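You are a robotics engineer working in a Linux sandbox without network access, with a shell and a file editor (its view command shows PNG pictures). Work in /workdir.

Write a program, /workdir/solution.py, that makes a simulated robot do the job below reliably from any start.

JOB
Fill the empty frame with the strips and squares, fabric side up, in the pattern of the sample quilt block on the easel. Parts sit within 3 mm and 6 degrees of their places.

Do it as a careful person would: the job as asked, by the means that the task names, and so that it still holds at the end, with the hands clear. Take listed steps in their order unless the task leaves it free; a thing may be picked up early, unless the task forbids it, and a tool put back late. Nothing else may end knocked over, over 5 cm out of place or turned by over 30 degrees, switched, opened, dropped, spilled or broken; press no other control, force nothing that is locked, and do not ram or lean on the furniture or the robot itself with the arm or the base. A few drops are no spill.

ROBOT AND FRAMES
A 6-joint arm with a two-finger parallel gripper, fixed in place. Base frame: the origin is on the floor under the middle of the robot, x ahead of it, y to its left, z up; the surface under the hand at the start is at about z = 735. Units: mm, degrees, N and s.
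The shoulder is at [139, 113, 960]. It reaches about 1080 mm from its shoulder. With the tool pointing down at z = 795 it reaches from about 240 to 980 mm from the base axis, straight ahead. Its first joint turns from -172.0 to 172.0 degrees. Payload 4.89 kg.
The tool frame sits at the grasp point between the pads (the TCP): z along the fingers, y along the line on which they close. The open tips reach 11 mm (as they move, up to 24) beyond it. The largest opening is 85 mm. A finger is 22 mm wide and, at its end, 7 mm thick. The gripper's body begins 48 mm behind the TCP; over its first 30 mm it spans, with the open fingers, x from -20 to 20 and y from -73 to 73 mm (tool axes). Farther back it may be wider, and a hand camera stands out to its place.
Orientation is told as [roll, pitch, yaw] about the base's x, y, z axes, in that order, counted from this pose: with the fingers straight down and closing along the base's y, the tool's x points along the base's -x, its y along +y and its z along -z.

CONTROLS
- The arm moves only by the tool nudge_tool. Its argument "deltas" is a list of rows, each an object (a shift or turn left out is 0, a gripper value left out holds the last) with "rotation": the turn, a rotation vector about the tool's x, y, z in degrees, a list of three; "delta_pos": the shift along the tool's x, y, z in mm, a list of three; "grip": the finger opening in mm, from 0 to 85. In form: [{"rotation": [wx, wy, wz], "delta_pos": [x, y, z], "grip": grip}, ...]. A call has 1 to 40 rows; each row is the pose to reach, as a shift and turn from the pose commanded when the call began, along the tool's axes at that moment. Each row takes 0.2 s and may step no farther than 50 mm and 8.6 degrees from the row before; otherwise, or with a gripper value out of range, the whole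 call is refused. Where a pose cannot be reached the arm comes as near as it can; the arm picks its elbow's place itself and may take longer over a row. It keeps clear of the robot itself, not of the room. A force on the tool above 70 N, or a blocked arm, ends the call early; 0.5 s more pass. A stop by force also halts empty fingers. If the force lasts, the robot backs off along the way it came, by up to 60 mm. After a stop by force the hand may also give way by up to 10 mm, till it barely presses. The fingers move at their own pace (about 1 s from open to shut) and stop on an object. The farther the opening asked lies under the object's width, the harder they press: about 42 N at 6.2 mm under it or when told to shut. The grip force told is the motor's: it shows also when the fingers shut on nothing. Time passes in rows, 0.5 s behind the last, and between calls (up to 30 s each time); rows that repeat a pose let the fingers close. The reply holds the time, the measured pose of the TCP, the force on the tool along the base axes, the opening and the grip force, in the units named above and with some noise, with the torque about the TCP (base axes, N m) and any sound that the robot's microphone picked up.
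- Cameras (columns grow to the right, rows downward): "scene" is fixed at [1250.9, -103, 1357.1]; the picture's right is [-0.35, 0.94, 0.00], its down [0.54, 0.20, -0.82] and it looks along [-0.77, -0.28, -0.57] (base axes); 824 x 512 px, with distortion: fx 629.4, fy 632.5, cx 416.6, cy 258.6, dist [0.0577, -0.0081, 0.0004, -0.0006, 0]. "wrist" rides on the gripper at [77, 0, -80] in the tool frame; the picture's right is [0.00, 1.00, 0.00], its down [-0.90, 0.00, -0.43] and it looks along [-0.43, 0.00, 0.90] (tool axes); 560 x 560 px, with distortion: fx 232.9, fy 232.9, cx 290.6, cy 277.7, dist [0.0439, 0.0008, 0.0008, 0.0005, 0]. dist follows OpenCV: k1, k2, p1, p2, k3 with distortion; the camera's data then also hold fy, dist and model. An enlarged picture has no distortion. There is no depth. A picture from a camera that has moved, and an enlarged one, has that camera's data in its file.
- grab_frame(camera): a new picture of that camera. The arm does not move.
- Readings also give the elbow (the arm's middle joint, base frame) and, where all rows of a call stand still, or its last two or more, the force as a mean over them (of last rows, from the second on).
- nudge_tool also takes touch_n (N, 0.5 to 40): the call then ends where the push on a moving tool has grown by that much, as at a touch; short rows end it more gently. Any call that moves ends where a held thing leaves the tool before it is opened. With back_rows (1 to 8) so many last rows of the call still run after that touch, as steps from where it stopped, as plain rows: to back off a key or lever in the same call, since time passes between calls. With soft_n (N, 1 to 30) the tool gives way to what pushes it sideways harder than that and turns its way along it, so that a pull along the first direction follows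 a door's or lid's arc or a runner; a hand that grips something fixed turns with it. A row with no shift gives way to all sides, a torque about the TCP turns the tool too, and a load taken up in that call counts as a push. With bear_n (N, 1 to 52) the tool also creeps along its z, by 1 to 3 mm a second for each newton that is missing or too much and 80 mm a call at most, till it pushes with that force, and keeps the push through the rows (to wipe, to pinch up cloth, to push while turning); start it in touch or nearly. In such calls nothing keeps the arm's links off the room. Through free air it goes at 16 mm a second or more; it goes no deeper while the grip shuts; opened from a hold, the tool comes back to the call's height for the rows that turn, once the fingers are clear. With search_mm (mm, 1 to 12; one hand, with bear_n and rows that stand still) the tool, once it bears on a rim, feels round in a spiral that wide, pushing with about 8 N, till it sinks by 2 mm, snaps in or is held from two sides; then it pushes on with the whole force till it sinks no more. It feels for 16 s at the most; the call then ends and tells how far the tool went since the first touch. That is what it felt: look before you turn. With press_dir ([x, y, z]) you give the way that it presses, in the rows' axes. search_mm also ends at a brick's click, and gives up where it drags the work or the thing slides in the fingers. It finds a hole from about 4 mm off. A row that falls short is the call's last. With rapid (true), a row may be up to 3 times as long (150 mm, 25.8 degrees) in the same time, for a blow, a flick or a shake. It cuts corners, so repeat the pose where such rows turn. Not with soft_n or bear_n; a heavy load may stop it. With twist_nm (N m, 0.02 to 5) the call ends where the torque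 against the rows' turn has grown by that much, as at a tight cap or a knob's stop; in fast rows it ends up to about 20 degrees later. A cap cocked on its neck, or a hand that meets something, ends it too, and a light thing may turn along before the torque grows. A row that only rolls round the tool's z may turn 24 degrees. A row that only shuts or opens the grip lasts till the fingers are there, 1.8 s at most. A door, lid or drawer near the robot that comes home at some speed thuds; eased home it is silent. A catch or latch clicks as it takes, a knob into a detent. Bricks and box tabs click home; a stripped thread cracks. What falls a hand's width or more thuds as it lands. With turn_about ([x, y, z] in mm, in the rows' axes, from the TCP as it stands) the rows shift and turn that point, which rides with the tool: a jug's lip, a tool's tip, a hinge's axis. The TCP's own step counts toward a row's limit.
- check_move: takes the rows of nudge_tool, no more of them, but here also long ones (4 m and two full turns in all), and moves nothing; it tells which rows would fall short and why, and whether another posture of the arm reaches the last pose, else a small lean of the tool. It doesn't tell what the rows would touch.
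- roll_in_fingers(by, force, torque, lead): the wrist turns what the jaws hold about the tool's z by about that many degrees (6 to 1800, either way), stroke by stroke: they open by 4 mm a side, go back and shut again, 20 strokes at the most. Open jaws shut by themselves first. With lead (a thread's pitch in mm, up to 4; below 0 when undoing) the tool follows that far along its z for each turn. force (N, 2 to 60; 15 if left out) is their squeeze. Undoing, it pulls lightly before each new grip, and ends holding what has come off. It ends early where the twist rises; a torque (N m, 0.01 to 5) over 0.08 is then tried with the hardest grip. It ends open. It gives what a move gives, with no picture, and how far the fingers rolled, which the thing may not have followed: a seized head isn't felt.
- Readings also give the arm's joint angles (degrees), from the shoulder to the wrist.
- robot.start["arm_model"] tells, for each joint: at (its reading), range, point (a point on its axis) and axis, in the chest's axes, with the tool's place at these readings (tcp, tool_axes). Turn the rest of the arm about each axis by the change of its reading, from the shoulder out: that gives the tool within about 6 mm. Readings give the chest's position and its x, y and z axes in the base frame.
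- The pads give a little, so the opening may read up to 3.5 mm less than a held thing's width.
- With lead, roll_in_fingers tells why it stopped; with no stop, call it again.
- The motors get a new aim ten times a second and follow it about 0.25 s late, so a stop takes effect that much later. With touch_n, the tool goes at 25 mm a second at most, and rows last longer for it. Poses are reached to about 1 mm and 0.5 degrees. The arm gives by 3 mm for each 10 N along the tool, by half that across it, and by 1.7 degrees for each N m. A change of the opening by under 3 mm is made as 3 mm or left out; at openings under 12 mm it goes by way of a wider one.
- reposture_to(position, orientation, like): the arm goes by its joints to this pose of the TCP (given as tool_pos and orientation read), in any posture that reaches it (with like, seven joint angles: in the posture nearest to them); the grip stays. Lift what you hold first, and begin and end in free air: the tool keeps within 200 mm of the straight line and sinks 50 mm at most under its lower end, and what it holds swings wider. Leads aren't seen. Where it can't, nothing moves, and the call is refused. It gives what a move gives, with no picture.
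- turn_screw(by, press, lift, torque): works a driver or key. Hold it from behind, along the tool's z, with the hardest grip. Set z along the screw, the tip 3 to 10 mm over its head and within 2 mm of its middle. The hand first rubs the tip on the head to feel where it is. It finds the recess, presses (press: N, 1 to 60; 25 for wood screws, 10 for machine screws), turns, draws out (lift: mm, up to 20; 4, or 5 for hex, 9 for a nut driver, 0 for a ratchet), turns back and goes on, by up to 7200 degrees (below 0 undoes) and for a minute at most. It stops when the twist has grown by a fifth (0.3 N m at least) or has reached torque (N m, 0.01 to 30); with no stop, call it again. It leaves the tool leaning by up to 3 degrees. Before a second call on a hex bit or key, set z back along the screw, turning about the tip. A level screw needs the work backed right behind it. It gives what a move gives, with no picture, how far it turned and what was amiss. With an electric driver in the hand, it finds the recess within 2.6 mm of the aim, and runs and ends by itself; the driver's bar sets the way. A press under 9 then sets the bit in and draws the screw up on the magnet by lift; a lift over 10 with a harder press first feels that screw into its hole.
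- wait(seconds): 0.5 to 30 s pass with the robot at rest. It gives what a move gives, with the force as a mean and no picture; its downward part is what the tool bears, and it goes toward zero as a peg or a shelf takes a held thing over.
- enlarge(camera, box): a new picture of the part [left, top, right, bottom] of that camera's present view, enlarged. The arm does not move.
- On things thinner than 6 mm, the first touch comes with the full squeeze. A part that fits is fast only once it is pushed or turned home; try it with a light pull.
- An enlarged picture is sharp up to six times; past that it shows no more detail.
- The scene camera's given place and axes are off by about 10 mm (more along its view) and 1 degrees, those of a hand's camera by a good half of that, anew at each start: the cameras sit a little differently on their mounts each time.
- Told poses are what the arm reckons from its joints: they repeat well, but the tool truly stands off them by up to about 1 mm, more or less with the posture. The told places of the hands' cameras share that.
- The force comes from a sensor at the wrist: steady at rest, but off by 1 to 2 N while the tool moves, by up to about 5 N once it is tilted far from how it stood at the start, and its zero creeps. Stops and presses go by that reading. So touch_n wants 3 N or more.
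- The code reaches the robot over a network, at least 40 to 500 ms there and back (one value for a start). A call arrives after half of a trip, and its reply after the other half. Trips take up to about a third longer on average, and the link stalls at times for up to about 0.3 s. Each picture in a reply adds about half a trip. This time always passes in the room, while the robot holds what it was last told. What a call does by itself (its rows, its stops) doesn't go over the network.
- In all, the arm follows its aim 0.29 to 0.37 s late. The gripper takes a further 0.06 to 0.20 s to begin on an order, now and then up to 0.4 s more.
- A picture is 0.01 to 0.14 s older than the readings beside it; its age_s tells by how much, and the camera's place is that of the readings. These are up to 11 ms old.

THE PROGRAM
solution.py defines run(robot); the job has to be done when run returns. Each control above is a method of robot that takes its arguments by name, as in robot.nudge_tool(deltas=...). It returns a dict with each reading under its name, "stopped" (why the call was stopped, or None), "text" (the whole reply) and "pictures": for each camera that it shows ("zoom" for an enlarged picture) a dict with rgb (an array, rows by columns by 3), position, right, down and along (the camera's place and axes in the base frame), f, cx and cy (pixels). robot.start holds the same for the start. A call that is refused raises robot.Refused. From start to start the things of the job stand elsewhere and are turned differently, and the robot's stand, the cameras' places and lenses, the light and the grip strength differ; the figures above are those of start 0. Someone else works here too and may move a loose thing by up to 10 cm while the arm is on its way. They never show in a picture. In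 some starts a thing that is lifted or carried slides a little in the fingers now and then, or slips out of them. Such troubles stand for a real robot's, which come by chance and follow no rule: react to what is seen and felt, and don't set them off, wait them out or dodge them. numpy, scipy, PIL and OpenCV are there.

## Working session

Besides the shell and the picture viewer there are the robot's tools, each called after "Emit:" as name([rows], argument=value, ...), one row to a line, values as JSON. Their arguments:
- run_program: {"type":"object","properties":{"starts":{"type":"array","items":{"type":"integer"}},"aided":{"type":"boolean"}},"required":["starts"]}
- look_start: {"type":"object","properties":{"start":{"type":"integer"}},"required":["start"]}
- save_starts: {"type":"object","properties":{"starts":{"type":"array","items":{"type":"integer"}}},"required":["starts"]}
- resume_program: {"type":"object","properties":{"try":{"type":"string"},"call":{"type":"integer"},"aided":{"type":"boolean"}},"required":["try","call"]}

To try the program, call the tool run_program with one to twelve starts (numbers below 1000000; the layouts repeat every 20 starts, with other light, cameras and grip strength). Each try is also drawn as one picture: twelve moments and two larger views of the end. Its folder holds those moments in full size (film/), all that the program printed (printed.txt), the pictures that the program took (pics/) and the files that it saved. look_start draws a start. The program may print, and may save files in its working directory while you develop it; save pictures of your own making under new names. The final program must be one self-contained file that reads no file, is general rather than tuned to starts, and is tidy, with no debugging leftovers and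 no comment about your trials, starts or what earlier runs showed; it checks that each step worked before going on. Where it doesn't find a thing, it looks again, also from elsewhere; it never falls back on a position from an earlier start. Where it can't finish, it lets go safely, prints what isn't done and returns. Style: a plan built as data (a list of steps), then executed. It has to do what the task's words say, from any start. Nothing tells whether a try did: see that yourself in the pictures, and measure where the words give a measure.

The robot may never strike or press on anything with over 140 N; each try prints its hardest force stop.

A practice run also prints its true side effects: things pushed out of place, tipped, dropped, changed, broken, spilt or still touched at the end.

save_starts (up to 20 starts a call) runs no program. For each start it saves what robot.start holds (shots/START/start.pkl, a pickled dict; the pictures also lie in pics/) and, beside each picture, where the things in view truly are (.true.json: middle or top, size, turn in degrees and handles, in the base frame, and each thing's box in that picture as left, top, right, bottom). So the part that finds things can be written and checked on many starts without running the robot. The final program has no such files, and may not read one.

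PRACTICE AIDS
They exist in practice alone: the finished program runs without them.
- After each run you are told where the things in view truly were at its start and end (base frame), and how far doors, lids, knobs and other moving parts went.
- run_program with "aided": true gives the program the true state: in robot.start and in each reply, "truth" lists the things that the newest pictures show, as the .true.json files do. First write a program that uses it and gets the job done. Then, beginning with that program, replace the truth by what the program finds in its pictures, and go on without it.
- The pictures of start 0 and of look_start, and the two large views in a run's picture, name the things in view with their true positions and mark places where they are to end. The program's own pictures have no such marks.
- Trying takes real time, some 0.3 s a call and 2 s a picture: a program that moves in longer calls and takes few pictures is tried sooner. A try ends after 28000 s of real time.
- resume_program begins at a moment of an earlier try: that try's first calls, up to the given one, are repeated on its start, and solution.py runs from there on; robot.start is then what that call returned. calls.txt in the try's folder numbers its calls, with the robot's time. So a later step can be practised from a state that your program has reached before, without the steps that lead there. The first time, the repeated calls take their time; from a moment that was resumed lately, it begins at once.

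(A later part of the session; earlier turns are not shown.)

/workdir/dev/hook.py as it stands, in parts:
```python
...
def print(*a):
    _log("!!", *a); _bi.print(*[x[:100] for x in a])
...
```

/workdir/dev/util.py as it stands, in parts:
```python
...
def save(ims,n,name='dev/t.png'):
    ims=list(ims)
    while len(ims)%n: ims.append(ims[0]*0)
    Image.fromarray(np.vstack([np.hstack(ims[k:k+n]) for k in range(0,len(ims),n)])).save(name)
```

```bash
cd /workdir; cat > dev/final_check.py <<'P'
import numpy as np
# frame, red, white, yellow2, teal2, blue3, pink3, orange4, green4, purple5, yellow5, pink6 (x y turn), easel turn
T='''100 514 -435 173 527 -424 -7 524 -448 -97 501 -433 83 518 -399 173 552 -428 -97 521 -473 173 477 -430 -97 522 -375 173 575 -430 83 517 -496 173 454 -428 -97 174
101 351 -484 2 363 -471 -88 363 -495 2 339 -485 92 349 -447 2 387 -471 92 365 -520 2 315 -485 -88 348 -423 2 411 -469 92 366 -544 2 291 -487 92 -178
102 438 -411 93 450 -397 -177 451 -422 -88 426 -411 -87 437 -374 -177 474 -397 -87 452 -447 -177 402 -412 -87 436 -350 3 498 -395 93 454 -471 -177 378 -413 -87 -178
103 472 -541 175 486 -530 -95 484 -554 -5 460 -541 85 476 -505 -5 510 -533 85 481 -579 175 436 -539 -95 478 -481 175 534 -534 -95 479 -602 -5 412 -536 -95 -161
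104 492 -407 174 505 -395 -6 502 -420 83 479 -405 84 496 -370 -6 529 -399 -96 500 -444 174 455 -402 -96 498 -346 -6 553 -401 -96 497 -468 174 432 -400 -96 -162
105 256 -463 179 269 -451 -91 268 -476 90 244 -464 89 257 -427 179 293 -452 -91 268 -500 -1 220 -463 89 257 -403 -1 317 -452 89 268 -524 179 196 -462 89 180
106 377 469 -5 364 458 -95 366 483 -95 390 469 85 374 433 -5 339 460 -95 368 507 -5 413 467 -95 372 409 175 316 462 85 369 531 -5 437 465 -95 2
107 484 -431 180 497 -419 -1 497 -444 90 472 -431 90 485 -394 180 521 -420 90 496 -468 0 448 -431 -90 484 -370 0 545 -419 90 495 -492 0 424 -431 -90 172
108 369 -465 -179 381 -452 -179 381 -477 1 356 -466 91 369 -429 1 405 -453 91 382 -502 1 332 -466 91 368 -405 1 429 -452 91 383 -526 1 308 -466 -89 178
109 354 -554 179 366 -542 -91 365 -566 89 341 -554 -91 355 -517 179 391 -543 -91 365 -591 179 317 -554 -91 355 -493 -1 415 -543 -91 365 -615 -1 293 -553 89 -176
110 386 -576 171 400 -566 171 396 -590 -9 374 -575 -99 392 -540 -9 424 -571 81 392 -614 171 350 -571 -99 396 -516 171 448 -575 81 388 -638 -9 326 -567 -99 -165
111 470 -466 6 480 -452 -174 483 -477 -84 458 -467 96 467 -430 6 505 -451 -84 486 -501 -174 434 -470 -84 465 -406 -174 529 -448 -84 489 -525 -174 410 -472 -84 -161
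112 622 0 -136 622 17 44 639 0 134 614 -9 -46 597 26 -136 640 34 -46 656 -18 -136 596 -25 -46 580 43 -136 657 51 -46 673 -35 44 579 -43 134 -151
113 341 -443 -91 353 -431 89 353 -455 179 329 -444 -91 342 -407 179 378 -432 -91 353 -480 -1 305 -442 89 343 -383 -1 402 -431 -91 353 -504 -1 281 -442 89 -179
114 611 3 -135 611 21 -135 628 4 45 602 -5 135 586 30 45 629 37 135 645 -14 45 585 -22 -45 568 46 -135 645 55 135 662 -31 -135 569 -39 -45 -165
115 409 -566 -95 423 -554 175 421 -578 -5 397 -564 85 413 -529 -5 447 -557 -95 418 -603 175 373 -562 -95 416 -505 175 471 -559 -95 416 -627 -5 349 -560 -95 -170
116 404 -595 -178 416 -582 -178 417 -607 2 392 -596 -88 403 -559 -178 440 -582 -88 417 -631 2 368 -597 92 402 -535 -178 464 -581 -88 419 -655 -178 344 -598 92 -157
117 397 -469 169 412 -459 -11 407 -483 169 385 -466 79 405 -433 -11 436 -465 -101 402 -507 169 362 -462 -101 410 -410 169 459 -469 -101 398 -531 169 338 -458 79 176
118 435 -479 180 446 -467 0 446 -492 -90 422 -479 -90 434 -443 0 471 -468 90 447 -516 0 398 -480 -90 434 -419 180 495 -467 -90 447 -540 0 374 -480 -90 -164
119 436 -480 -180 447 -467 -90 448 -492 90 423 -480 90 436 -443 -180 472 -469 90 448 -517 -180 399 -480 90 436 -419 -180 496 -468 90 448 -541 -180 375 -480 90 -174'''
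S=np.array([(-12,-12,0),(-12,12,0),(12,0,90),(0,-36,0),(-36,-12,90),(-12,36,0),(36,0,90),(0,-60,0),(-60,-12,90),(-12,60,0),(60,0,90)],float)
per=np.array([90,90]+[180]*9)
for l in T.split('\n'):
    v=np.array(l.split(),float); P=v[1:-1].reshape(12,3); f=P[0]
    yaw=f[2]+90*round((v[-1]-f[2])/90); c,s=np.cos(np.radians(yaw)),np.sin(np.radians(yaw))
    loc=(P[1:,:2]-f[:2])@np.array([[c,-s],[s,c]])
    print(int(v[0]),'worst mm %.1f'%np.linalg.norm(loc-S[:,:2],axis=1).max(),'deg',np.abs((P[1:,2]-yaw-S[:,2]+per/2)%per-per/2).max())
P
python3 dev/final_check.py; python3 - <<'P'
import glob
from PIL import Image,ImageDraw
im=Image.new('RGB',(5*330,4*330))
for k,n in enumerate(range(100,120)):
    d=glob.glob(f'/workdir/runs/02[67]_start{n}')[0]
    fs=sorted((f for f in glob.glob(d+'/pics/*zoom*.png')),key=lambda f:int(f.split('/')[-1].split('_')[0]))
    a=Image.open(fs[-2]).convert('RGB'); w,h=a.size
    a=a.crop((w*.12,h*.08,w*.88,h*.84)).resize((330,330),Image.LANCZOS); ImageDraw.Draw(a).text((4,4),str(n),fill='white')
    im.paste(a,(k%5*330,k//5*330))
im.save('/workdir/dev/t.png')
P
md5sum solution.py runs/027_start119/solution.py runs/026_start100/solution.py
```

```text
100 worst mm 1.6 deg 0.0
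101 worst mm 1.4 deg 0.0
102 worst mm 1.6 deg 1.0
103 worst mm 1.4 deg 0.0
104 worst mm 1.7 deg 1.0
105 worst mm 1.3 deg 1.0
106 worst mm 1.7 deg 0.0
107 worst mm 1.4 deg 1.0
108 worst mm 1.5 deg 0.0
109 worst mm 1.2 deg 0.0
110 worst mm 1.7 deg 0.0
111 worst mm 1.3 deg 0.0
112 worst mm 1.3 deg 0.0
113 worst mm 1.3 deg 0.0
114 worst mm 1.6 deg 0.0
115 worst mm 2.2 deg 0.0
116 worst mm 1.0 deg 0.0
117 worst mm 1.6 deg 0.0
118 worst mm 1.4 deg 0.0
119 worst mm 1.4 deg 0.0
0f6dd5a72370c482e0c7e4eadbd3bc53  solution.py
0f6dd5a72370c482e0c7e4eadbd3bc53  runs/027_start119/solution.py
0f6dd5a72370c482e0c7e4eadbd3bc53  runs/026_start100/solution.py
```

View /workdir/dev/t.png

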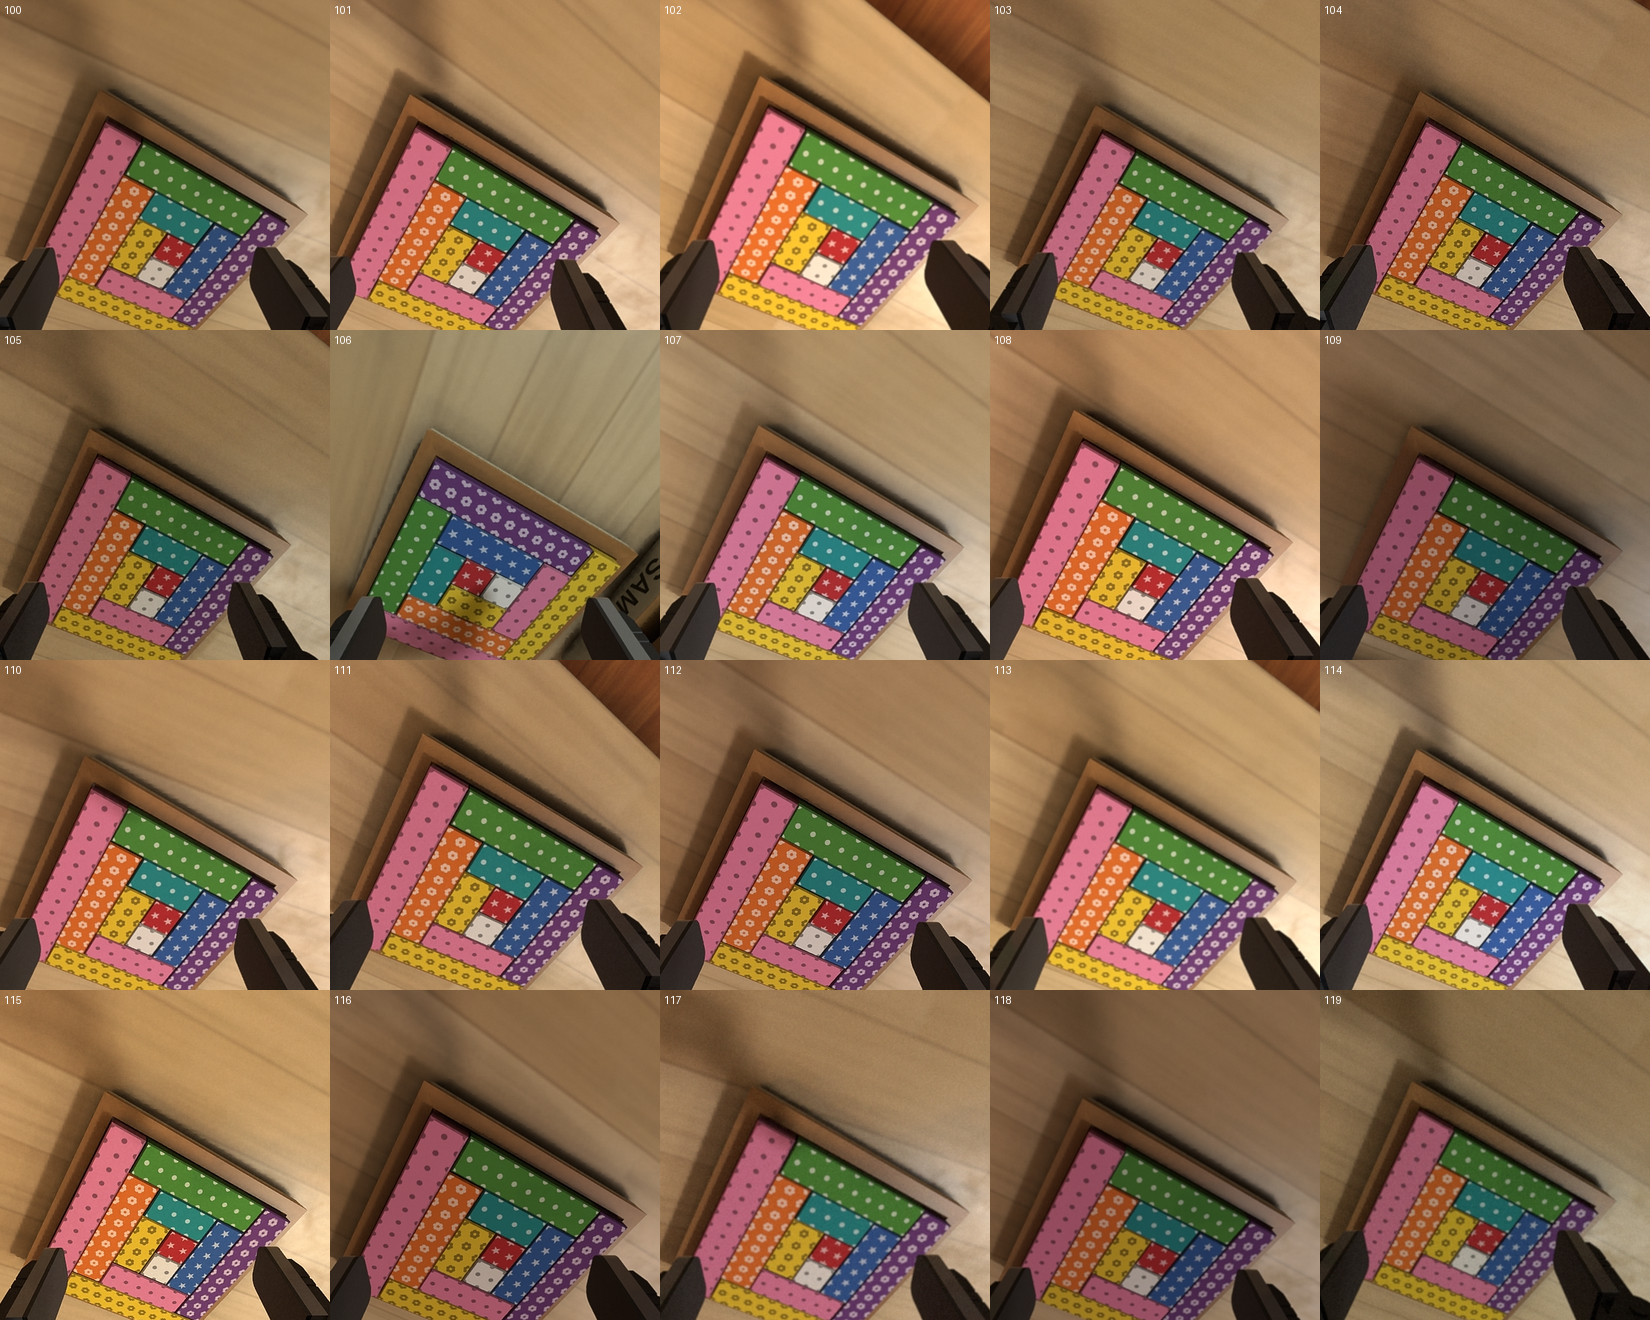

